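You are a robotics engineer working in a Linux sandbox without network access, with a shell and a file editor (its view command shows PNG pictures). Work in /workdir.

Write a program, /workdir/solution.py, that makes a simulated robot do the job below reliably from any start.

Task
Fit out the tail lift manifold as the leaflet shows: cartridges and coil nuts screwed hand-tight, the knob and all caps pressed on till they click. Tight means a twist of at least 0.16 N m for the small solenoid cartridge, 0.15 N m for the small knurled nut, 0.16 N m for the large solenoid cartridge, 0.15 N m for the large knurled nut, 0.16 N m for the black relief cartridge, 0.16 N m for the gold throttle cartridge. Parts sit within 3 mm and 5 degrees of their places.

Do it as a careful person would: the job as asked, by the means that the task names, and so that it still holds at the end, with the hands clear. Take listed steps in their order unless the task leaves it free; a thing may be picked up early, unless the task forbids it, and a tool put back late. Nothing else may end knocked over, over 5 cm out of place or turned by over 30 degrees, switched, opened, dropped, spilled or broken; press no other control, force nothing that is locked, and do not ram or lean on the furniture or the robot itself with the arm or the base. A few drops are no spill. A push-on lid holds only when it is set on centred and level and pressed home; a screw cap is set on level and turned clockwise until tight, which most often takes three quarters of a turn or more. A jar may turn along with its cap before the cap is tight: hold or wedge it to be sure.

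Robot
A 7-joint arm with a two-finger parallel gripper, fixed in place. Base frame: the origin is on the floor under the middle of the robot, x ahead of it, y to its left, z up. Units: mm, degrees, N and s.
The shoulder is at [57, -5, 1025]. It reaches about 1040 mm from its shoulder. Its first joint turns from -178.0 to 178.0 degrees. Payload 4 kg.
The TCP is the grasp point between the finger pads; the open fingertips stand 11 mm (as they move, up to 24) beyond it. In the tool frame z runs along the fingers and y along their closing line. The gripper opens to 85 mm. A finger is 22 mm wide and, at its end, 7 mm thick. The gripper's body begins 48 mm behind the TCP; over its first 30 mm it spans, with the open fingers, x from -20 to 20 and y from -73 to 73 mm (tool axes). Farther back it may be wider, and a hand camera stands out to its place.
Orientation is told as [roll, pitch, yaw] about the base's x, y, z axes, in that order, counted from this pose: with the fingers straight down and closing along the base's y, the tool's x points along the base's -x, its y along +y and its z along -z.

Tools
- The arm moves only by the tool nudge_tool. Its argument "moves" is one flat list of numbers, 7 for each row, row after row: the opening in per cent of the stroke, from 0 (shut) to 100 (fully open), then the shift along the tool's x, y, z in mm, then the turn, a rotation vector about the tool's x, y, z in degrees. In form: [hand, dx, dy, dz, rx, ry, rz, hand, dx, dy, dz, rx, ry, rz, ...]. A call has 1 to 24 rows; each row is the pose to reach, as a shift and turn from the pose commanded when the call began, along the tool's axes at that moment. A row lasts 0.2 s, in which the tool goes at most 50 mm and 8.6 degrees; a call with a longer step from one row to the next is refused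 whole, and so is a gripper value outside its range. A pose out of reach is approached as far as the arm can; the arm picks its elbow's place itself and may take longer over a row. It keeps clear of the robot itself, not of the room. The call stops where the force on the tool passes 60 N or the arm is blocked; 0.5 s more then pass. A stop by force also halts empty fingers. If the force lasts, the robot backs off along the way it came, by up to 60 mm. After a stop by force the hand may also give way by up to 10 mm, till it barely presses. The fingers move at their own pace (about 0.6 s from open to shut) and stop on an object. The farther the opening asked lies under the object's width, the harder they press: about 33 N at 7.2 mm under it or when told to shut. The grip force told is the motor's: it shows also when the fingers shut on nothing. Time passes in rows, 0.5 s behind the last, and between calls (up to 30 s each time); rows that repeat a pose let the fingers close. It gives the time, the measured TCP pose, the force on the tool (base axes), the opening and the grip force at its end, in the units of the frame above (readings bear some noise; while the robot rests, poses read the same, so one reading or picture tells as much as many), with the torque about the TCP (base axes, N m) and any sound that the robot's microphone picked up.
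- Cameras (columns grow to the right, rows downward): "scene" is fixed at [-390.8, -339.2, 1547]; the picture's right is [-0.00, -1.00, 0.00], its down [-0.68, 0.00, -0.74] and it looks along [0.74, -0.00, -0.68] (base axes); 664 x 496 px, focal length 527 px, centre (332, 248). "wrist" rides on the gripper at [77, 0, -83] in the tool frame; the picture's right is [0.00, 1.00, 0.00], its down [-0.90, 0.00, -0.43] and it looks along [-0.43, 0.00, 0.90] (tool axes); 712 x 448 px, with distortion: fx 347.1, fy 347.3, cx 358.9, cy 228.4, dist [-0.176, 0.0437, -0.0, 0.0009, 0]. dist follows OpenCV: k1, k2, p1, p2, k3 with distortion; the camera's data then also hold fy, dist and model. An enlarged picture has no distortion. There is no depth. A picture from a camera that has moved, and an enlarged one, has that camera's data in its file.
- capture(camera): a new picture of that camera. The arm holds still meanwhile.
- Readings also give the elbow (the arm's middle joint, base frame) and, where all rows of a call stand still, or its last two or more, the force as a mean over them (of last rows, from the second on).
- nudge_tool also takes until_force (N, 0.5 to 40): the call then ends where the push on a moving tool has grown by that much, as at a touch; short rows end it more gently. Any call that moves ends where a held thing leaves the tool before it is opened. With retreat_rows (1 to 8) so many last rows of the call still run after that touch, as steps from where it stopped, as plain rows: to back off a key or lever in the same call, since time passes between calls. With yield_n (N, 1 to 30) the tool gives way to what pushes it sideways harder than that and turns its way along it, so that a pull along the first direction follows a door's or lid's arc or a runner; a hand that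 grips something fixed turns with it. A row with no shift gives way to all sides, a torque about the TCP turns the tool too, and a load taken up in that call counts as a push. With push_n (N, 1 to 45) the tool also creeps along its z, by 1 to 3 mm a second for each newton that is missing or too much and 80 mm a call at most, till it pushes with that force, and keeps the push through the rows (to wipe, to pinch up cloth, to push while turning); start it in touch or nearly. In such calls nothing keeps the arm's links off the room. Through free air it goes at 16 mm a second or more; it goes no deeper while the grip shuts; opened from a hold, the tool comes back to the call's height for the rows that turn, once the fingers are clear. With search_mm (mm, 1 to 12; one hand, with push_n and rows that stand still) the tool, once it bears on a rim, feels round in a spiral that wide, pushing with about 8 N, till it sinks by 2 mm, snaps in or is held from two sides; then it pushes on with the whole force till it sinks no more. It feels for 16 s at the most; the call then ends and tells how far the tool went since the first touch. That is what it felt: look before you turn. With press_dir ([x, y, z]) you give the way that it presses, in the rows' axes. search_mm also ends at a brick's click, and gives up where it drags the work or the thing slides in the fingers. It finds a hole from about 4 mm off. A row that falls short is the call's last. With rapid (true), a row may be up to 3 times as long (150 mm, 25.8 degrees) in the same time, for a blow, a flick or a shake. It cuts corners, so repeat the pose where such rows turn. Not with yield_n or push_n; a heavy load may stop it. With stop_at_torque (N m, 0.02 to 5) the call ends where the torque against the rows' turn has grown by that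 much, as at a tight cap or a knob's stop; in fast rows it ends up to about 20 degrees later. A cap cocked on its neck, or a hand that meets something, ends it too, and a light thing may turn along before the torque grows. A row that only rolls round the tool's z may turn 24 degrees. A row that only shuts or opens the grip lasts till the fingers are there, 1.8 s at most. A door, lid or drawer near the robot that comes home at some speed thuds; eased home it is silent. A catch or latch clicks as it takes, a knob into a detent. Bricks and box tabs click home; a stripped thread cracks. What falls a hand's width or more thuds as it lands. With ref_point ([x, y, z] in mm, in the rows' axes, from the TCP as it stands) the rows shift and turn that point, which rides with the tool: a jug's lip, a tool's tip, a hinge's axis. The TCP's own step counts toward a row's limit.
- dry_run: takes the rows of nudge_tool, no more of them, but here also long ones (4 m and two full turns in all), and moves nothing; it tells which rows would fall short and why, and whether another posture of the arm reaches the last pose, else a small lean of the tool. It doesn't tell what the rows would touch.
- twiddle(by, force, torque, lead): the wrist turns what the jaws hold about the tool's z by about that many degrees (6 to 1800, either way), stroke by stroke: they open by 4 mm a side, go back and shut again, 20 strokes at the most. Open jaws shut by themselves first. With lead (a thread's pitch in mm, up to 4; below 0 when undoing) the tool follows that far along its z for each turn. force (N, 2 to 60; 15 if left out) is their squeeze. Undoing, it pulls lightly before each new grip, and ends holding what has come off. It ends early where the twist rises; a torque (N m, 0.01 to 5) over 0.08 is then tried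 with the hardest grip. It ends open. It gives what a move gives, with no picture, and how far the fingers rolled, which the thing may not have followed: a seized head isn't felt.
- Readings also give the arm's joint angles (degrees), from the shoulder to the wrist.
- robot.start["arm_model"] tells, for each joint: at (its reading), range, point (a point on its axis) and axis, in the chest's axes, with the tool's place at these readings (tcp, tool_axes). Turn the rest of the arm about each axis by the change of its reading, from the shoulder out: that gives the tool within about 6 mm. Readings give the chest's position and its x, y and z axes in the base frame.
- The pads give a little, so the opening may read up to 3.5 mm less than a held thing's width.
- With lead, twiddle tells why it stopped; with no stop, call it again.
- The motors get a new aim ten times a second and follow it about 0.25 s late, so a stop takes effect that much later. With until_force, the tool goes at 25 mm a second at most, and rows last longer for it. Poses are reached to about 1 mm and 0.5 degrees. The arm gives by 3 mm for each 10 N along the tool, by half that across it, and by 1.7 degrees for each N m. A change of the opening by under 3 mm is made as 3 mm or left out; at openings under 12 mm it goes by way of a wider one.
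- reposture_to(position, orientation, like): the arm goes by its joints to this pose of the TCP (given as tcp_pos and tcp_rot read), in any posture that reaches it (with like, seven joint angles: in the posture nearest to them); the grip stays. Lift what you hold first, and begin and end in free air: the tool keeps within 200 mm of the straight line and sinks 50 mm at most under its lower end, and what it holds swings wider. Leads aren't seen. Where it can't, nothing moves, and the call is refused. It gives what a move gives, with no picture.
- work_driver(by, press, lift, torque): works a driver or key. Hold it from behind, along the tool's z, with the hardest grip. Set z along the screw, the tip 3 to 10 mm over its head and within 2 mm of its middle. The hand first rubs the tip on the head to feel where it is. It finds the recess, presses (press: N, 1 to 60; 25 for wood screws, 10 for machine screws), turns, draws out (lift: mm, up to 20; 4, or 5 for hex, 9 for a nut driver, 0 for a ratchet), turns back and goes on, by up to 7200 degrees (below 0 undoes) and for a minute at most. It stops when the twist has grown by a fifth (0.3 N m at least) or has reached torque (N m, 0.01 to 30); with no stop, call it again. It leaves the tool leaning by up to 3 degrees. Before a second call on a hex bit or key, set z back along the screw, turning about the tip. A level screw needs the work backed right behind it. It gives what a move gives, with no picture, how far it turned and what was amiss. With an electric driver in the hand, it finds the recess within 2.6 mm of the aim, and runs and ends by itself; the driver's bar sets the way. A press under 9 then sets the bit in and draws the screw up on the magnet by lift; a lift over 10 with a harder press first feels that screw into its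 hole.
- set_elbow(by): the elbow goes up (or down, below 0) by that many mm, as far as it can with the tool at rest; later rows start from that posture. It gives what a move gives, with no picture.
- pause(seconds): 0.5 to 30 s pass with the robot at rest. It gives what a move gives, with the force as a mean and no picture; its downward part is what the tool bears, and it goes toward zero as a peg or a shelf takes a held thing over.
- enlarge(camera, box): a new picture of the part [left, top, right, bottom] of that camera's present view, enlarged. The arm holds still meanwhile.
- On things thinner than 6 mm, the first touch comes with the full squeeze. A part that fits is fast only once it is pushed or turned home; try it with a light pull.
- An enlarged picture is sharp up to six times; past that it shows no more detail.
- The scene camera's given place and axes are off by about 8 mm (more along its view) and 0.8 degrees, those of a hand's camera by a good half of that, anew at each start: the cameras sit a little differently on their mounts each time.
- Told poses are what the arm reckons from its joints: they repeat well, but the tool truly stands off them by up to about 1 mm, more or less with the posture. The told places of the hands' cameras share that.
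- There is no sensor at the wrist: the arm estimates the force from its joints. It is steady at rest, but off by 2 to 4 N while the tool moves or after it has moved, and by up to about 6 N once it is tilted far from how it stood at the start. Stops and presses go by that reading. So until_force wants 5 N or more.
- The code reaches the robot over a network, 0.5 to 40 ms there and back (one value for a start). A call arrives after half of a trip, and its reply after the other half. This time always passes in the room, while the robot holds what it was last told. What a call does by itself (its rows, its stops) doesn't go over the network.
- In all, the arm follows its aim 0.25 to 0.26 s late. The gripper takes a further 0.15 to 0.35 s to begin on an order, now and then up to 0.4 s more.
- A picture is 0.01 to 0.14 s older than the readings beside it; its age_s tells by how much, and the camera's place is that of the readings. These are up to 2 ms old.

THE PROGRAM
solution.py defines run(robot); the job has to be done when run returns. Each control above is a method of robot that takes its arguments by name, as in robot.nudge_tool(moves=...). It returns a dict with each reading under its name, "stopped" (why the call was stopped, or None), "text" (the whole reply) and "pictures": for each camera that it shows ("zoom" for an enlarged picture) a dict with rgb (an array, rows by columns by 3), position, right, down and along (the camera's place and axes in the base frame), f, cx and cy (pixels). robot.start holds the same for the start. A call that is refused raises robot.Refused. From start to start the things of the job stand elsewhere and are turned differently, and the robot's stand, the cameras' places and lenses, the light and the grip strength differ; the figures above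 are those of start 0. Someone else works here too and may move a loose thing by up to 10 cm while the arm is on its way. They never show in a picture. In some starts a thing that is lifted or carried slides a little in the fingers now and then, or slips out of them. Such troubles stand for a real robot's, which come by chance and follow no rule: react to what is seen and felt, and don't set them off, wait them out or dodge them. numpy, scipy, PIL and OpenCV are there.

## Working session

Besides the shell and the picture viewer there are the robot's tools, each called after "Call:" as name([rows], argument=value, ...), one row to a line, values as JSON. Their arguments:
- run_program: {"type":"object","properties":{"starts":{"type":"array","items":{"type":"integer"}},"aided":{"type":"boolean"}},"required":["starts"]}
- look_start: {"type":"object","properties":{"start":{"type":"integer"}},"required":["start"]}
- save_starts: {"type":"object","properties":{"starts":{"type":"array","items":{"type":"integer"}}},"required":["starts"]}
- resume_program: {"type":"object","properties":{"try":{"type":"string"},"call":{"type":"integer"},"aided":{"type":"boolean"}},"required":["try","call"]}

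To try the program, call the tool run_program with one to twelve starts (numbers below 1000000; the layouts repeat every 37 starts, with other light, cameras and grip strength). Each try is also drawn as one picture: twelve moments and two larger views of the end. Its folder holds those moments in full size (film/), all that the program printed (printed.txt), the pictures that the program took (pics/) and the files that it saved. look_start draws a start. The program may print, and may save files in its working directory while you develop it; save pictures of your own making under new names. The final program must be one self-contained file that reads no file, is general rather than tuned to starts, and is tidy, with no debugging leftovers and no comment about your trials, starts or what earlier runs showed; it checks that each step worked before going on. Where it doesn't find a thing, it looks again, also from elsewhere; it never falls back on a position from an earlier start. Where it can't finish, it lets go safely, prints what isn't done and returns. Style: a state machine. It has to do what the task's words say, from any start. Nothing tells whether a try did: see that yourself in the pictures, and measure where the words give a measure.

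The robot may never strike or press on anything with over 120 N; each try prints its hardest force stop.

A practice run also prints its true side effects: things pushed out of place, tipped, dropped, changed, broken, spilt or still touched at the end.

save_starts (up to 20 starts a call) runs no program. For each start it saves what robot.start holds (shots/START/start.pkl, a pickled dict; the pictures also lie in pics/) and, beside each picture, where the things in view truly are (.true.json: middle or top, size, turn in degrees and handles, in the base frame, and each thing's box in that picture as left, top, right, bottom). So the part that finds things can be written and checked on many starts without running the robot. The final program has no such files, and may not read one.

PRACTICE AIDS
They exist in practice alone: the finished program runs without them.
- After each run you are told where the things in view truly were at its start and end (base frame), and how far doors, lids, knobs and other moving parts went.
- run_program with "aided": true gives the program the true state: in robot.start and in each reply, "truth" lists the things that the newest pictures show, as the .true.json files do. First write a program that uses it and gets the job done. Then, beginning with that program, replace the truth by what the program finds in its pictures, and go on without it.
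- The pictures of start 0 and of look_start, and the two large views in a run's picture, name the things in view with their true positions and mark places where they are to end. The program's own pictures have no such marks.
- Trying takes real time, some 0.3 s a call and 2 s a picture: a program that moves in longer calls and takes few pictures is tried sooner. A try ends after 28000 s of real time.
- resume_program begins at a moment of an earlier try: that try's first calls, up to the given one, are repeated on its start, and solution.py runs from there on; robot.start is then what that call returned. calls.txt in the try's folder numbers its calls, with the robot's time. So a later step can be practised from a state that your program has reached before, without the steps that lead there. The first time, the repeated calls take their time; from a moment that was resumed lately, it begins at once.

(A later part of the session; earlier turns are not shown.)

View /workdir/tmp/a.png

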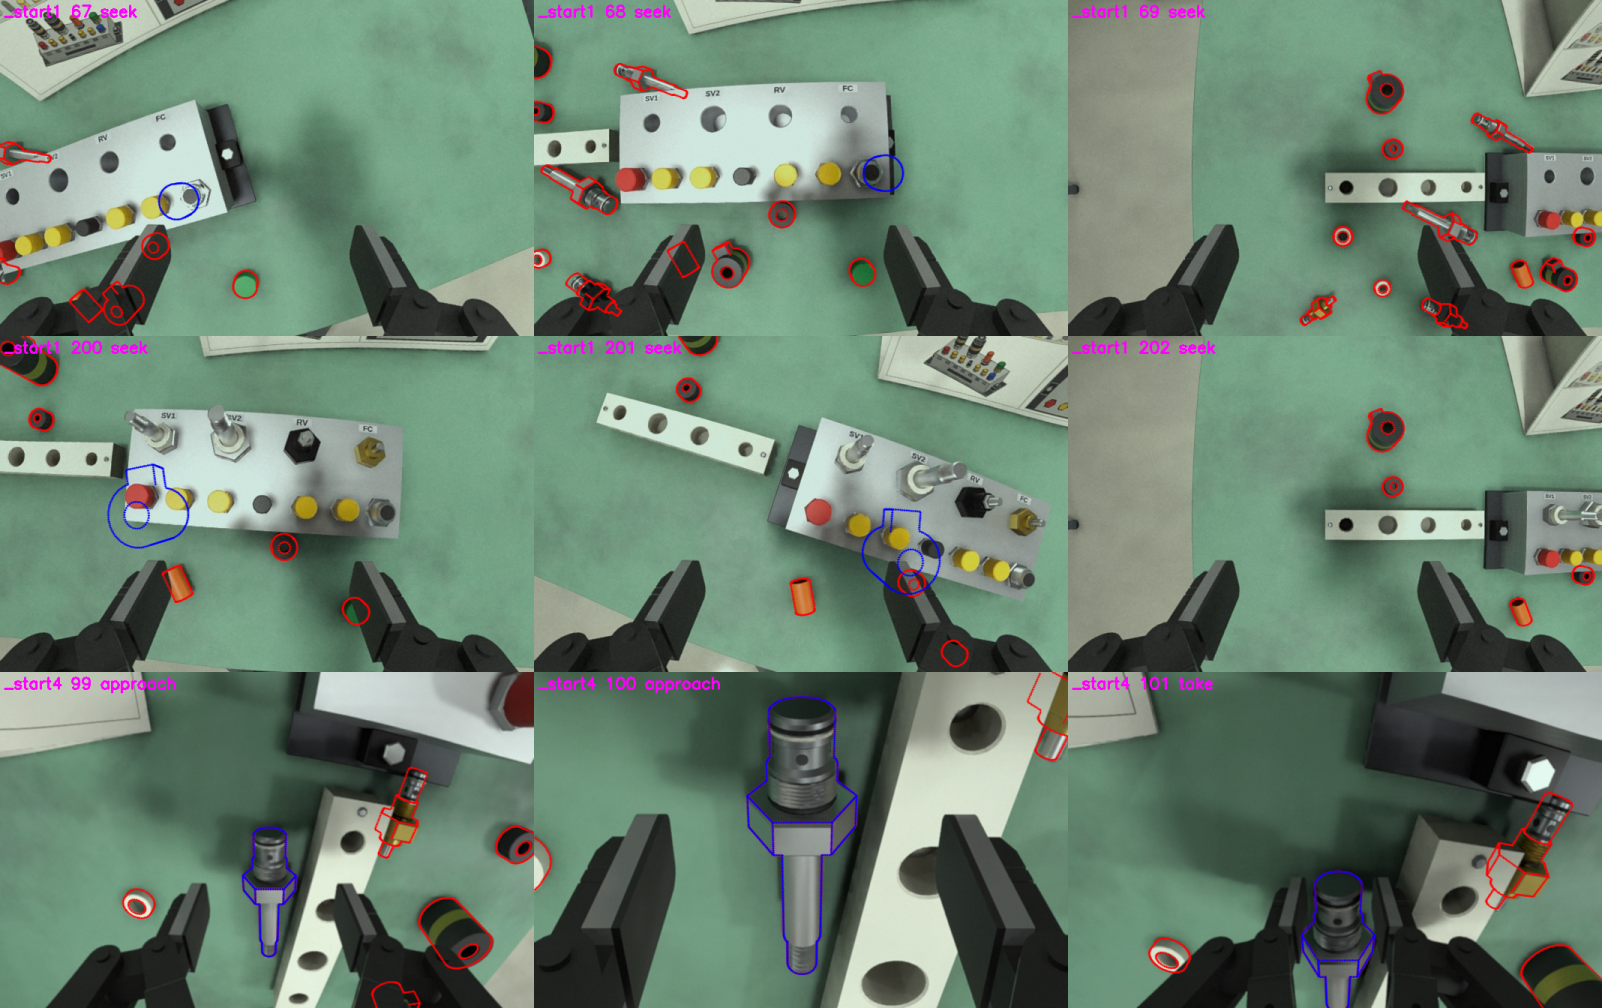

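```bash
cd /workdir && wc -l src/*.py dev/*.py dev/*.sh && cat src/a_base.py src/b_shapes.py src/c_view.py
```

```text
    87 src/a_base.py
   168 src/b_shapes.py
   142 src/c_view.py
   212 src/d_arm.py
    98 src/e_bench.py
   126 src/f_parts.py
   321 src/g_find.py
   229 src/h_plan.py
   626 src/i_job.py
    34 dev/lib.py
    13 dev/log.py
     9 dev/ml.py
    17 dev/mont.py
    17 dev/pics.py
    39 dev/r1.py
    11 dev/r2.py
    29 dev/t_find.py
    76 dev/trace.py
    67 dev/x0.py
    52 dev/x1.py
    45 dev/x2.py
    23 dev/x3.py
    19 dev/x4.py
     3 dev/build.sh
     3 dev/faults.sh
     3 dev/show.sh
  2469 total
"""Fit out the tail lift manifold in the order of its leaflet.

Lengths are in mm, angles in degrees, forces in N and torques in N m.  A pose is a 4 x 4 matrix in the base
frame.  A part's own frame has z along its axis and its origin at the end that goes on first.  The manifold's
frame lies in the middle of its top face, x from port P to port T and y towards the leaflet.
"""
from dataclasses import dataclass
from functools import cached_property, lru_cache
from itertools import product

import cv2
import numpy as np
from scipy.ndimage import gaussian_filter1d
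from scipy.optimize import linear_sum_assignment
from scipy.spatial import ConvexHull, cKDTree
from scipy.spatial.transform import Rotation

UP = np.array([0., 0., 1.])


class Fault(Exception):
    """A piece of the work did not come off."""


# ---------------------------------------------------------------- poses

def rot(axis, angle):
    return Rotation.from_euler(axis, angle, degrees=True).as_matrix()


def pose(position=(0, 0, 0), axes=np.eye(3)):
    out = np.eye(4)
    out[:3, :3], out[:3, 3] = axes, position
    return out


def twist(six):
    """The pose for a shift and a rotation vector."""
    return pose(six[:3], Rotation.from_rotvec(six[3:6], degrees=True).as_matrix())


def untwist(frame):
    return np.r_[frame[:3, 3], Rotation.from_matrix(frame[:3, :3]).as_rotvec(degrees=True)]


def inverse(frame):
    return pose(-frame[:3, :3].T @ frame[:3, 3], frame[:3, :3].T)


def carry(frame, points):
    return np.asarray(points, float) @ frame[:3, :3].T + frame[:3, 3]


def shifted(frame, shift):
    return pose(frame[:3, 3] + shift, frame[:3, :3])


def spun(angle):
    return pose(axes=rot('z', angle))


def unit(vector):
    return vector / (np.linalg.norm(vector, axis=-1, keepdims=True) + 1e-12)


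def heading(vector):
    return float(np.degrees(np.arctan2(vector[1], vector[0])))


def wrap(angle):
    return (angle + 180) % 360 - 180


def tilt_of(frame):
    return float(np.degrees(np.arccos(np.clip(frame[2, 2], -1, 1))))


def downward(yaw, lean=0.):
    """Tool axes: fingers down, turned by yaw, then leant about their closing line (above 0: camera side up)."""
    return rot('z', yaw) @ np.diag([-1., 1., -1.]) @ rot('y', lean)


def circle(radius, z=0., count=24, centre=(0, 0)):
    angle = np.linspace(0, 2 * np.pi, count, endpoint=False)
    return np.c_[centre[0] + radius * np.cos(angle), centre[1] + radius * np.sin(angle), np.full(count, float(z))]



# ---------------------------------------------------------------- shapes

class Solid:
    """A convex piece of one colour, spanned by rings of corners that lie one above the other."""

    def __init__(self, rings, colour):
        rings = np.array(rings, float)
        levels, count = rings.shape[:2]
        nexts = np.roll(rings, -1, 1)
        self.colour, self.corners = colour, rings.reshape(-1, 3)
        self.quads = np.stack([rings[:-1], nexts[:-1], nexts[1:], rings[1:]], 2).reshape(-1, 4, 3)
        sides = unit(np.cross(self.quads[:, 1] - self.quads[:, 0], self.quads[:, 3] - self.quads[:, 0]))
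        self.ends = rings[[0, -1]]
        self.normals = np.r_[sides, [-UP, UP]]
        self.offsets = (self.normals * np.r_[self.quads[:, 0], self.ends[:, 0]]).sum(1)
        side = np.arange(len(sides)).reshape(levels - 1, count)
        bands = np.r_[[[len(sides)] * count], side, [[len(sides) + 1] * count]]
        self.edges = np.r_[np.stack([rings, nexts], 2).reshape(-1, 2, 3), self.quads[:, [0, 3]]]
        self.faces = np.r_[np.stack([bands[:-1], bands[1:]], 2).reshape(-1, 2),
                           np.c_[side.ravel(), np.roll(side, 1, 1).ravel()]]
        self.sharp = np.full(len(self.edges), count <= 6)

    def entry(self, eye, rays):
        """After how many of its lengths each ray from the eye enters it; infinite where it misses."""
        gap = np.float32(self.offsets - self.normals @ eye)
        if gap.min() >= 0:
            return np.zeros(rays.shape[:-1], np.float32)
        planes, flat = np.float32(self.normals) / np.where(abs(gap) < 1e-4, 1e-4, gap)[:, None], np.float32(rays.reshape(-1, 3).T)
        enter, leave = (planes[gap <= -1e-4] @ flat).min(0, initial=1e3), (planes[gap > -1e-4] @ flat).max(0, initial=1e-9)
        return np.where(enter > leave, 1 / np.maximum(enter, 1e-9), np.inf).reshape(rays.shape[:-1])

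    def holds(self, points, margin=0.):
        return (points @ self.normals.T - self.offsets).max(1) < margin

    def skin(self, spacing):
        """Points spread over the faces, each with its normal times its share of the area."""
        points, normals = [], []
        for (a, b, c, d), normal in zip(self.quads, self.normals):
            along, up = np.linalg.norm(b - a), np.linalg.norm(d - a)
            u, v = (m.reshape(-1, 1) for m in np.meshgrid(middles(along, spacing), middles(up, spacing)))
            points.append((a + (b - a) * u) * (1 - v) + (d + (c - d) * u) * v)
            normals.append(np.tile(normal * along * up / len(u), (len(u), 1)))
        for ring, normal in zip(self.ends, self.normals[-2:]):
            low, size = ring.min(0), np.ptp(ring, axis=0)
            u, v = (m.ravel() for m in np.meshgrid(middles(size[0], spacing), middles(size[1], spacing)))
            grid = low + np.c_[u, v, u] * size
            points.append(grid[self.holds(grid, .01)])
            normals.append(np.tile(normal * size[0] * size[1] / len(u), (len(points[-1]), 1)))
        return np.concatenate(points), np.concatenate(normals)


def middles(length, spacing):
    count = max(int(np.ceil(length / spacing)), 1)
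    return (np.arange(count) + .5) / count


def strung(edges, spacing):
    """Points spread along these edges, each with the number of its edge."""
    counts = np.ceil(np.linalg.norm(edges[:, 1] - edges[:, 0], axis=1) / spacing).astype(int)
    edge = np.repeat(np.arange(len(edges)), counts)
    shares = (np.arange(len(edge)) - (np.cumsum(counts) - counts)[edge] + .5) / counts[edge]
    return edges[edge, 0] + (edges[edge, 1] - edges[edge, 0]) * shares[:, None], edge


def rod(radius, low, high, colour, bevels=(0, 0), centre=(0, 0)):
    profile = [(radius - bevels[0], low)] * bool(bevels[0]) + [(radius, low + bevels[0]), (radius, high - bevels[1])]
    profile += [(radius - bevels[1], high)] * bool(bevels[1])
    return Solid([circle(r * 1.005, z, 24, centre) for r, z in profile], colour)


def hexagon(flats, low, high, colour):
    return Solid([circle(flats / 3 ** .5, z, 6) @ rot('z', 30) for z in (low, high)], colour)


def box(xs, ys, zs, colour):
    return Solid([[(xs[0], ys[0], z), (xs[1], ys[0], z), (xs[1], ys[1], z), (xs[0], ys[1], z)] for z in zs], colour)


class Shape:
    """Solids that belong together, and holes in their level faces as (x, y, z, radius, +1 for a top face)."""

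    def __init__(self, solids, holes=(), spacing=4.):
        self.solids, self.holes, self.spacing = solids, holes, spacing
        self.corners = np.concatenate([s.corners for s in solids])
        self.middle = (self.corners.min(0) + self.corners.max(0)) / 2
        self.radius = np.linalg.norm(self.corners - self.middle, axis=1).max()

    @cached_property
    def skin(self):
        """Points of the outer surface, their normals scaled by area, and their colours."""
        points, normals, colours = [], [], []
        for solid in self.solids:
            spots, facing = solid.skin(self.spacing)
            inner = np.any([s.holds(spots + .05 * unit(facing)) for s in self.solids], 0)
            points.append(spots[~inner])
            normals.append(facing[~inner])
            colours += [solid.colour] * int((~inner).sum())
        return np.concatenate(points), np.concatenate(normals), np.array(colours)

    @cached_property
    def patches(self):
        """A thinned skin without the holes, enough to tell it by its colours."""
        points, normals, colours = self.skin
        keep = np.ones(len(points), bool)
        for x, y, z, radius, _ in self.holes:
            keep &= np.linalg.norm(points - (x, y, z), axis=1) > radius + .5
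        picks = np.random.default_rng(0).permutation(np.flatnonzero(keep))[:360]
        return points[picks], normals[picks] * keep.sum() / len(picks), colours[picks]

    @cached_property
    def cloud(self):
        """Points of the surface and of its edges, no denser than needed to keep clear of it."""
        along, _ = strung(np.concatenate([s.edges for s in self.solids]), self.spacing)
        points = np.concatenate([self.corners, along, self.skin[0]])
        return points[np.unique(np.rint(points / (.7 * self.spacing)), axis=0, return_index=True)[1]]

    def hides(self, frame, eye, points):
        eye, points = carry(inverse(frame), eye), carry(inverse(frame), points)
        hidden = np.zeros(len(points), bool)
        near = np.linalg.norm(np.cross(unit(points - eye), self.middle - eye), axis=1) < self.radius
        if near.any():
            until = 1 - .8 / np.linalg.norm(points[near] - eye, axis=1)
            hidden[near] = np.any([s.entry(eye, points[near] - eye) < until for s in self.solids], 0)
        return hidden

    def outline(self, eye, spacing):
        """Points on the edges that an eye in its own frame sees, with each edge's direction."""
        points, ways = [], []
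        for solid in self.solids:
            facing = (solid.normals @ eye > solid.offsets)[solid.faces]
            rim = facing[:, 0] != facing[:, 1]
            chosen = np.flatnonzero(rim | solid.sharp & facing.all(1))
            spots, edge = strung(solid.edges[chosen], spacing)
            beside = spots + .3 * unit(solid.normals[solid.faces[chosen[edge]]].sum(1))
            merged = np.zeros(len(spots), bool)
            for other in self.solids:
                if other is not solid and other.colour == solid.colour:
                    merged |= rim[chosen[edge]] & np.isfinite(other.entry(eye, beside - eye))
            points.append(spots[~merged])
            ways.append(unit(np.diff(solid.edges[chosen[edge[~merged]]], axis=1)[:, 0]))
        for x, y, z, radius, side in self.holes:
            if (eye[2] - z) * side > .35 * np.linalg.norm(eye - (x, y, z)):
                ring = circle(radius, z, max(8, int(6.3 * radius / spacing)), (x, y))
                points.append(ring)
                ways.append(unit(np.cross(UP, ring - (x, y, z))))
        points, ways = np.concatenate(points), np.concatenate(ways)
        seen = ~self.hides(np.eye(4), eye, points)
        return points[seen], ways[seen]


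@dataclass(eq=False)
class Thing:
    shape: Shape
    frame: np.ndarray
    kind: 'Kind' = None
    share: float = 1.
    sure: bool = False

    @property
    def middle(self):
        return carry(self.frame, self.shape.middle)

    @property
    def cloud(self):
        return carry(self.frame, self.shape.cloud)


# ---------------------------------------------------------------- pictures

class View:
    """One picture with its camera; fix is the camera's true pose in the frame of its told pose."""

    def __init__(self, picture, fix=np.eye(4), gains=np.ones(3), blockers=()):
        self.rgb = np.asarray(picture['rgb'], np.float32) * np.float32(gains)
        self.picture, self.blockers = picture, list(blockers)
        self.size = np.array(self.rgb.shape[1::-1])
        axes = np.array([picture['right'], picture['down'], picture['along']], float).T
        self.told = pose(picture['position'], Rotation.from_matrix(axes).as_matrix())
        self.frame = self.told @ fix
        self.focal = np.array([picture['f'], picture.get('fy', picture['f'])], float)
        self.centre = np.array([picture['cx'], picture['cy']], float)
        self.dist = np.array(picture.get('dist', np.zeros(5)), float)

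    @property
    def eye(self):
        return self.frame[:3, 3]

    def corrected(self, fix, gains):
        return View(self.picture, fix, gains, self.blockers)

    def project(self, points, frame=None):
        local = carry(inverse(self.frame if frame is None else frame), points)
        flat = np.clip(local[..., :2] / np.maximum(local[..., 2:], 1.), -1.9, 1.9)
        if self.dist.any():
            k1, k2, p1, p2, _ = self.dist
            x, y, r2 = flat[..., 0], flat[..., 1], (flat ** 2).sum(-1)
            gain = 1 + k1 * r2 + k2 * r2 * r2
            flat = np.stack([x * gain + 2 * p1 * x * y + p2 * (r2 + 2 * x * x),
                             y * gain + 2 * p2 * x * y + p1 * (r2 + 2 * y * y)], -1)
        return flat * self.focal + self.centre

    def rays(self, pixels):
        flat = (np.atleast_2d(pixels) - self.centre) / self.focal
        if self.dist.any():
            flat = cv2.undistortPointsIter(flat[:, None], np.eye(3), self.dist, None, None, (3, 30, 1e-8))[:, 0]
        return np.c_[flat, np.ones(len(flat))] @ self.frame[:3, :3].T

    def on_level(self, pixels, z):
        rays = self.rays(pixels)
        return self.eye + rays * (z - self.eye[2]) / np.minimum(rays[:, 2:], -1e-3)

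    def scale(self, point):
        """Pixels for each mm at that point."""
        return self.focal[0] / max((point - self.eye) @ self.frame[:3, 2], 1.)

    def contains(self, pixels, border=1.):
        return ((pixels >= border) & (pixels <= self.size - 1 - border)).all(-1)

    def shows(self, points, others=()):
        """Which points lie in the picture with nothing known in front of them."""
        seen = self.contains(self.project(points), 3)
        for thing in (*self.blockers, *others):
            if seen.any():
                seen[seen] = ~thing.shape.hides(thing.frame, self.eye, points[seen])
        return seen

    def plan(self, frame, xs, ys):
        """The picture laid on the x-y plane of a frame, and the mask of what it covers."""
        x, y = np.meshgrid(xs, ys)
        pixels = self.project(carry(frame, np.stack([x, y, 0 * x], -1)))
        return sample(self.rgb, pixels), self.contains(pixels)


def sample(image, pixels):
    pixels = np.asarray(pixels, np.float32)
    return cv2.remap(image, pixels[..., 0], pixels[..., 1], cv2.INTER_LINEAR, borderMode=cv2.BORDER_REPLICATE)


def greenness(rgb):
    return np.log((rgb[..., 1] + 12) / np.sqrt((rgb[..., 0] + 12) * (rgb[..., 2] + 12)))




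class Edges:
    """The edges that a picture shows within reach of a thing's outline."""

    def __init__(self, view, thing, reach, others=()):
        self.view, self.scale = view, view.scale(thing.middle)
        spacing = max(thing.shape.radius / 28, 2 / self.scale)
        points, ways = thing.shape.outline(carry(inverse(thing.frame), view.eye), spacing)
        pixels = view.project(carry(thing.frame, points))
        along = view.project(carry(thing.frame, points + .1 * ways)) - pixels
        seen = view.shows(carry(thing.frame, points), others) & (np.linalg.norm(along, axis=1) > .02 * self.scale)
        self.count = int(seen.sum())
        self.rims = max((np.hypot(*points[seen, :2].T) < np.hypot(*points[:, :2].T).max() - 2).sum(), 10)
        points, pixels, along = points[seen], pixels[seen], unit(along[seen])
        across = along[:, ::-1] * (1, -1)
        blur = max(.7, .12 * self.scale)
        limit, step = max(reach * self.scale, 1.5), blur / 2
        offsets = np.arange(-limit - 3 * blur, limit + 3 * blur, step)
        found, strong = np.zeros(len(points)), np.zeros(len(points), bool)
        if len(points):
            lines = pixels[:, None] + offsets[:, None] * across[:, None]
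            colours = np.mean([sample(view.rgb, lines + side * blur * along[:, None]) for side in (-1.3, 0, 1.3)], 0)
            slope = gaussian_filter1d(colours, 2, axis=1, order=1) * 5
            light = slope.mean(2, keepdims=True)
            force = np.sqrt(light[..., 0] ** 2 + 4 * ((slope - light) ** 2).sum(2)) / (colours.mean((1, 2))[:, None] + 40)
            peaks = (force >= np.roll(force, 1, 1)) & (force > np.roll(force, -1, 1)) & (abs(offsets) < limit)
            best = (peaks * np.minimum(force, .3 + .3 * force) * np.exp(-.7 * (offsets / limit) ** 2)).argmax(1)
            before, peak, after = (force[np.arange(len(best)), best + side] for side in (-1, 0, 1))
            found = offsets[best] + step * (after - before) / np.maximum(4 * peak - 2 * before - 2 * after, 1e-6)
            strong = (best > 0) & (peak > .06)
        self.points, self.across = points[strong], across[strong]
        self.pixels = (pixels + found[:, None] * across)[strong]

    def errors(self, frame, camera=None):
        """How far, in mm, each edge lies off the outline of the thing in that pose."""
        return ((self.view.project(carry(frame, self.points), camera) - self.pixels) * self.across).sum(1) / self.scale


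def descend(errors, spreads, noise, start=None, steps=4):
    """The values, each expected within its spread of zero, that make most of the errors small."""
    spreads = np.array(spreads, float)
    free = np.flatnonzero(spreads)
    values = np.zeros(len(spreads)) if start is None else start.copy()
    for _ in range(steps):
        error = errors(values)
        slope = np.array([errors(values + .01 * np.eye(len(values))[index]) - error for index in free]).T / .01
        scale = max(noise, 1.2 * np.median(abs(error))) if len(error) else noise
        weighted = slope.T / (scale ** 2 + error ** 2) / 4
        values[free] -= np.linalg.solve(weighted @ slope + np.diag(spreads[free] ** -2.),
                                        weighted @ error + values[free] / spreads[free] ** 2)
    return values


def fit(thing, views, spreads, reaches, others=(), pivot=None):
    """Lay a thing's outline on the pictures' edges; it shifts and turns in the pivot's axes, as far as the spreads let it.

    Gives the fitted thing and the share of its visible outline that the pictures bear out."""
    pivot = pose(thing.middle) if pivot is None else pivot
    within, values = inverse(pivot) @ thing.frame, np.zeros(6)
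    for reach in reaches:
        found = [Edges(view, Thing(thing.shape, pivot @ twist(values) @ within), reach, others) for view in views]
        values = descend(lambda six: np.concatenate([edges.errors(pivot @ twist(six) @ within) for edges in found]),
                         spreads, .15, values)
    frame = pivot @ twist(values) @ within
    close = sum((abs(edges.errors(frame)) < max(.5, .9 / edges.scale)).sum() for edges in found)
    return Thing(thing.shape, frame, thing.kind), close / max(sum(edges.count for edges in found), 20)
```

```bash
cd /workdir && cat src/d_arm.py src/f_parts.py
```

```text
# ---------------------------------------------------------------- the arm

FULL = 85.
WRIST = 309.
SPAN = (262., 718.)


def tip(width):
    """How far the fingertips stand beyond the TCP at that opening."""
    return 24.4 - 57.15 * (1 - np.sqrt(1 - ((min(width, FULL) / 2 - 6) / 57.15) ** 2))


@lru_cache(None)
def hand(width):
    """Boxes round the gripper, its camera and the wrist as rows of low and high corners, for y >= 0."""
    inner, end = width / 2, tip(width)
    widest = 62 + .13 * width
    return np.array([
        [-11, inner, end - 6, 11, inner + 7, end],
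        [-11, inner, end - 39, 11, inner + 13.5, end - 6],
        [-15, inner, end - 45, 15, inner + 26, end - 39],
        [-15, inner, end - 58, 15, inner + 33, end - 44],
        [-19, min(inner, .6 * inner + 4), -64, 19, (inner + 35 + widest) / 2, end - 55],
        [-21, 0, -97, 21, widest, -47.5],
        [-39, 0, -150, 39, 40, -94],
        [-56, 0, -123, -28, 19, -78],
        [58, 0, -120, 99, 16, -76],
        [35, 0, -126, 62, 8, -104],
        [30, 0, -172, 82, 51, -126],
        [-46, 0, -WRIST - 46, 46, 46, -150]], float)


@lru_cache(None)
def fingers(width):
    """What hides the view of the wrist camera."""
    return Shape([box(b[0::3], sorted(side * (b[1::3] + (-.5, 0))), b[2::3], 'print')
                  for b in hand(width)[:5] for side in (1, -1)] + [box((-17, 17), (-60, 60), (-90, -50), 'print')])


class Chain:
    """The arm's kinematics, for many postures at once."""

    def __init__(self, start):
        model, chest = start['arm_model'], pose(start['chest position'], np.array(start['chest axes']).T)
        self.at, self.limits = np.array(model['at']), np.array(model['range'])
        self.points, self.axes = carry(chest, model['point']), unit(np.array(model['axis']) @ chest[:3, :3].T)
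        self.tool = chest @ pose(model['tcp'], np.array(model['tool_axes']).T)
        self.skew = np.cross(np.eye(3), self.axes[:, None])
        self.shoulder = self.points[1]

    def forward(self, joints):
        """Tool poses, and each joint's point and axis."""
        angles = np.radians(np.atleast_2d(joints) - self.at)[..., None, None]
        turns = np.eye(3) + np.sin(angles) * self.skew + (1 - np.cos(angles)) * (self.skew @ self.skew)
        frames, points, axes = np.tile(np.eye(4), (len(turns), 1, 1)), [], []
        for index, point in enumerate(self.points):
            points.append(frames[:, :3, :3] @ point + frames[:, :3, 3])
            axes.append(frames[:, :3, :3] @ self.axes[index])
            frames[:, :3, :3] = frames[:, :3, :3] @ turns[:, index]
            frames[:, :3, 3] = points[-1] - frames[:, :3, :3] @ point
        return frames @ self.tool, np.stack(points, 1), np.stack(axes, 1)

    def solve(self, goal, seeds, steps=30):
        """The postures that the seeds lead to, and which of them reach the goal."""
        joints = np.array(seeds, float)
        for _ in range(steps):
            tools, points, axes = self.forward(joints)
            turn = Rotation.from_matrix(goal[:3, :3] @ tools[:, :3, :3].transpose(0, 2, 1)).as_rotvec()
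            error = np.c_[(goal[:3, 3] - tools[:, :3, 3]) / 300, turn]
            reached = np.linalg.norm(error, axis=1) < 2e-3
            if reached.all():
                break
            slope = np.concatenate([np.cross(axes, tools[:, None, :3, 3] - points) / 300, axes], 2)
            step = (slope @ np.linalg.solve(slope.transpose(0, 2, 1) @ slope + 1e-3 * np.eye(6), error[..., None]))[..., 0]
            joints = wrap(joints + np.degrees(step * np.minimum(1, .5 / (abs(step).max(1, keepdims=True) + 1e-9))))
        return joints, reached

    def room(self, joints):
        return np.minimum(joints - self.limits[:, 0], self.limits[:, 1] - joints).min(-1)

    def stretch(self, goals):
        """The distance from the shoulder to the wrist."""
        return np.linalg.norm(goals[..., :3, 3] - WRIST * goals[..., :3, 2] - self.shoulder, axis=-1)

    def spans(self, goals, margin=0.):
        stretch = self.stretch(goals)
        return (stretch > SPAN[0] + margin) & (stretch < SPAN[1] - margin)

    def posture(self, goal, near=None):
        """Joint angles for the goal with the elbow up and the wrist unflipped, or None."""
        wrist = goal[:3, 3] - WRIST * goal[:3, 2] - self.shoulder
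        roll = wrap(heading(-goal[:3, 0] + goal[:3, 2] * goal[2, 0] / (goal[2, 2] - 1.01)) - heading(wrist) - 180)
        seeds = [[heading(wrist), 40, 0, 90, j5, j6, wrap(roll + j7)] for j5, j6, j7 in
                 ((0, 55, 0), (0, -35, 0), (60, 55, 45), (-60, 55, -45), (60, 55, -45), (-60, 55, 45))]
        joints, reached = self.solve(goal, seeds)
        cost = 3 * np.maximum(30 - self.room(joints), 0) + abs(joints[:, 2]) + .5 * abs(joints[:, 4])
        if near is not None:
            cost += .1 * abs(joints - near).sum(1)
        cost[~reached | (self.room(joints) < 4) | (abs(joints[:, 2]) > 70) | (joints[:, 1] < -45)] = np.inf
        return joints[cost.argmin()] if np.isfinite(cost.min()) else None


def between(start, goal, shares):
    step = untwist(inverse(start) @ goal)
    return [start @ twist(step * share) for share in shares]


def paced(path, speed, turn):
    """Poses along the path, one for each row, that start and end gently."""
    steps = np.array([untwist(inverse(a) @ b) for a, b in zip(path, path[1:])])
    rows = np.maximum(np.linalg.norm(steps[:, :3], axis=1) / (speed / 5), np.linalg.norm(steps[:, 3:], axis=1) / turn)
    clock = np.r_[0, np.cumsum(rows + 1e-6)]
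    count = int(np.ceil(clock[-1]))
    pace = np.ones(count) if speed <= 60 or clock[-1] < .4 else np.r_[.3, .7, np.ones(max(count - 2, 0)), .7, .3]
    places = np.interp(np.cumsum(pace) / pace.sum() * clock[-1], clock, np.arange(len(path)))
    legs = np.minimum(places.astype(int), len(steps) - 1)
    return [path[leg] @ twist(steps[leg] * (place - leg)) for leg, place in zip(legs, places)]


class Arm:
    """The robot's controls in terms of poses.  The aim is the pose last commanded, which rows start from."""

    def __init__(self, robot):
        self.robot, self.reply, self.chain = robot, robot.start, Chain(robot.start)
        self.aim, self.opening, self.clicked = self.tcp, FULL, False

    @property
    def tcp(self):
        axes = Rotation.from_euler('xyz', self.reply['tcp_rot'], degrees=True).as_matrix() @ downward(0)
        return pose(self.reply['tcp_pos'], axes)

    @property
    def joints(self):
        return np.array(self.reply['joint angles'])

    @property
    def width(self):
        return self.reply['width']

    @property
    def stopped(self):
        return self.reply['stopped'] or ''

    def call(self, control, aim, **arguments):
        """Work a control that should leave the arm at that aim; it comes to rest within a millimetre of it."""
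        self.reply = getattr(self.robot, control)(**arguments)
        sounds = ' '.join(line for line in self.reply['text'].split('\n') if line.startswith('heard'))
        self.clicked |= 'snap' in sounds or 'click' in sounds
        error = untwist(inverse(aim) @ self.tcp)
        near = not self.stopped and np.linalg.norm(error[:3]) < 1.5 and np.linalg.norm(error[3:]) < .5
        self.aim = aim @ twist(error * (.25 if near else 1))

    def nudge(self, poses, **options):
        rows = [(self.opening / FULL * 100, *untwist(inverse(self.aim) @ goal)) for goal in poses]
        self.call('nudge_tool', poses[-1], moves=np.ravel(rows).tolist(), **options)

    def follow(self, poses, **stops):
        """Send one pose for each row; False where the arm stopped or fell short."""
        for first in range(0, len(poses), 24):
            batch = poses[first:first + 24]
            self.nudge(batch, **stops)
            error = untwist(inverse(batch[-1]) @ self.tcp)
            if self.stopped or abs(error[:3]).max() > 14 or abs(error[3:]).max() > 4:
                return False
            if first + 24 < len(poses):
                self.aim = batch[-1]
        return True

    def line(self, goal, speed=200., hold=0, **stops):
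        return self.follow(paced([self.aim, goal], speed, 8.3) + [goal] * hold, **stops)

    def wind(self, axis, angle, pace, rise, **stops):
        """Turn the hand about an upright axis, by pace degrees a row at most, while it rises."""
        start = self.aim
        upright = start[2, 2] < -.999
        shares = middles(abs(angle), pace if upright else min(pace, 7))
        shares += shares[0]
        if upright:
            return self.follow([start @ pose((0, 0, -rise * share), rot('z', -angle * share)) for share in shares], **stops)
        return self.follow([axis @ pose((0, 0, rise * share), rot('z', angle * share)) @ inverse(axis) @ start
                            for share in shares], **stops)

    def twiddle(self, angle, torque):
        """Run what is between the fingers down its thread; True where it has come to a stop."""
        self.call('twiddle', self.aim, by=float(np.clip(angle, 90, 1800)), force=20, torque=torque, lead=LEAD)
        self.aim, self.opening = self.tcp, self.width
        return bool(self.stopped) or 'stopped' in self.reply['text']

    def feel(self, width, force):
        """Push straight down and feel round for a way in."""
        self.nudge([self.aim] * 3, push_n=force, search_mm=width, press_dir=(-self.aim[2, :3]).tolist())
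        self.aim = self.tcp

    def grip(self, opening):
        self.opening = float(np.clip(opening, 0, FULL))
        self.nudge([self.aim])

    def rest(self):
        self.call('pause', self.aim, seconds=.5)

    def reposture(self, goal, joints):
        angles = Rotation.from_matrix(goal[:3, :3] @ downward(0)).as_euler('xyz', degrees=True)
        try:
            self.call('reposture_to', goal, position=goal[:3, 3].tolist(), orientation=angles.tolist(), like=joints.tolist())
        except self.robot.Refused:
            return False
        return not self.stopped

    def picture(self, camera='wrist', frame=None):
        reply = self.robot.capture(camera=camera) if frame is None else self.robot.enlarge(camera=camera, box=frame)
        return next(iter(reply['pictures'].values()))

# ---------------------------------------------------------------- the parts and the leaflet's steps

@dataclass(eq=False)
class Kind:
    """A sort of part.  Its bands, each (low, high, width, whether six-sided), are where the fingers may take it."""
    name: str
    family: str
    shape: Shape
    bands: list
    lying: tuple

    @property
    def length(self):
        return self.shape.corners[:, 2].max()

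    @property
    def girth(self):
        return np.hypot(*self.shape.corners[:, :2].T).max()

    @property
    def head(self):
        """The band that takes the most twist."""
        return self.bands[2 if self.family == 'cartridge' else 0]

    @property
    def stable(self):
        """The tilts in which it may be set down on the bench."""
        return (90,) if self.family == 'cartridge' else (0, 90)

    @cached_property
    def area(self):
        """The size of its outline, on average over all sides."""
        return np.linalg.norm(self.shape.skin[1], axis=1).sum() / 4

    @cached_property
    def core(self):
        """Its shape without a plug that stands out to one side."""
        return Shape(self.shape.solids[:1], self.shape.holes) if self.family == 'coil' else self.shape

    def tilts(self, any_way):
        """How it may rest: as it is laid out, or any way that it can after a fall."""
        if self.family == 'cartridge':
            return 0, 90
        return (0, 90) if any_way else (90,) if self is TAMPER else (0,)

    def resting(self, x, y, level, tilt, turn):
        """The part with its middle over a place of a level surface: upright, lying or upside down."""
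        slope, height = self.lying if tilt == 90 else (tilt, self.length / 2)
        return Thing(self.shape, pose((x, y, level + height), rot('z', turn) @ rot('y', slope))
                     @ pose((0, 0, -self.length / 2)), self)


def cap(name, family, colour, width, height):
    shape = Shape([rod(width / 2, 0, height, colour, (0, 1))], [(0, 0, 0, width / 2 - 2.5, -1)], 3.)
    return Kind(name, family, shape, [(0, height, width, False)], (90, width / 2))


def ring(name, family, colour, width, height, bore):
    holes = [(0, 0, height, bore / 2, 1), (0, 0, 0, bore / 2, -1)]
    shape = Shape([rod(width / 2, 0, height, colour, (.7, .7))], holes, 3.)
    return Kind(name, family, shape, [(0, height, width, False)], (90, width / 2))


def coil(name, width, height, bore):
    plug = box((-9, 9), (width / 2 - 3, width / 2 + 11), (height / 2 - 8, height / 2 + 8), 'coil')
    holes = [(0, 0, height, bore / 2, 1), (0, 0, 0, bore / 2, -1)]
    shape = Shape([rod(width / 2, 0, height, 'coil', (.7, .7)), plug], holes)
    return Kind(name, 'coil', shape, [(0, height, width, False)], (90, width / 2))


def cartridge(name, colour, nose, flats, above, lying):
    solids = [rod(nose, 0, 22, 'steel', (1, 0)), rod(nose + 1.4, 22, 36, colour), hexagon(flats, 36, 50, colour)]
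    bands, low = [(0, 22, 2 * nose, False), (22, 36, 2 * nose + 2.8, False), (36, 50, flats, True)], 50
    for radius, high, paint in above:
        solids.append(rod(radius, low, high, paint))
        bands += [(low, high, 2 * radius, False)] * (high - low > 17)
        low = high
    return Kind(name, 'cartridge', Shape(solids, spacing=3.), bands, lying)


RED = cap('red port cap', 'cap', 'red', 24, 17)
YELLOW = cap('yellow port cap', 'cap', 'yellow', 20.8, 17)
BLACK = cap('black port cap', 'cap', 'black', 17.2, 17)
BLUE = cap('blue port cap', 'cap', 'blue', 28, 17)
TAMPER = cap('orange tamper cap', 'cap', 'orange', 23.8, 38.7)
KNOB = cap('green throttle knob', 'cap', 'green', 29.8, 18)
SMALL_SPACER = ring('small coil spacer', 'spacer', 'white', 25, 9, 13.6)
LARGE_SPACER = ring('large coil spacer', 'spacer', 'white', 28, 9, 16.6)
SMALL_NUT = ring('small knurled nut', 'nut', 'black', 28, 15, 11)
LARGE_NUT = ring('large knurled nut', 'nut', 'black', 31, 15, 14)
SMALL_COIL = coil('small valve coil', 36.6, 40, 15)
LARGE_COIL = coil('large valve coil', 45.6, 50, 18)
THROTTLE = cartridge('gold throttle cartridge', 'gold', 6.6, 27, [(8, 57, 'gold'), (4, 70, 'steel')], (79, 13.3))
RELIEF = cartridge('black relief cartridge', 'black', 9.6, 32, [(9, 68, 'black'), (6.8, 73, 'steel'), (4, 84, 'steel')],
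                   (80, 17.))
SMALL_VALVE = cartridge('small solenoid cartridge', 'steel', 8.1, 27, [(6.4, 95, 'steel'), (5, 112, 'steel')], (90, 13.5))
LARGE_VALVE = cartridge('large solenoid cartridge', 'steel', 11.7, 36, [(7.9, 105, 'steel'), (6.4, 122, 'steel')], (90, 18.))


@dataclass(eq=False)
class Step:
    """A part and its place.  The heights are those of its lower end over the block: as it meets the place, when it
    is set on and when it is home.  A part that is screwed has to take the twist."""
    kind: Kind
    place: str
    meets: float
    rests: float
    home: float
    twist: float = 0.

    def seat(self, manifold, height):
        return manifold @ pose((*{**PORTS, **BORES}[self.place][:2], height))

    def __str__(self):
        return f'{self.kind.name} at {self.place}'


STEPS = [*(Step(kind, port, 22.3, 8.5, 8.5) for kind, port in zip((RED, YELLOW, YELLOW, BLACK, YELLOW, YELLOW, BLUE), PORTS)),
         Step(THROTTLE, 'FC', 0, -31.3, -36, .35), Step(RELIEF, 'RV', 0, -31.3, -36, .35),
         Step(SMALL_VALVE, 'SV1', 0, -31.3, -36, .42), Step(LARGE_VALVE, 'SV2', 0, -31.3, -36, .42),
         Step(SMALL_SPACER, 'SV1', 76, 17, 14), Step(LARGE_SPACER, 'SV2', 86, 22, 14),
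         Step(SMALL_COIL, 'SV1', 76, 23, 23), Step(LARGE_COIL, 'SV2', 86, 23, 23),
         Step(SMALL_NUT, 'SV1', 76, 73, 63, .27), Step(LARGE_NUT, 'SV2', 86, 83, 73, .27),
         Step(TAMPER, 'RV', 48, 14.5, 14.5), Step(KNOB, 'FC', 34, 21, 21)]
LEAD = 1.5
```

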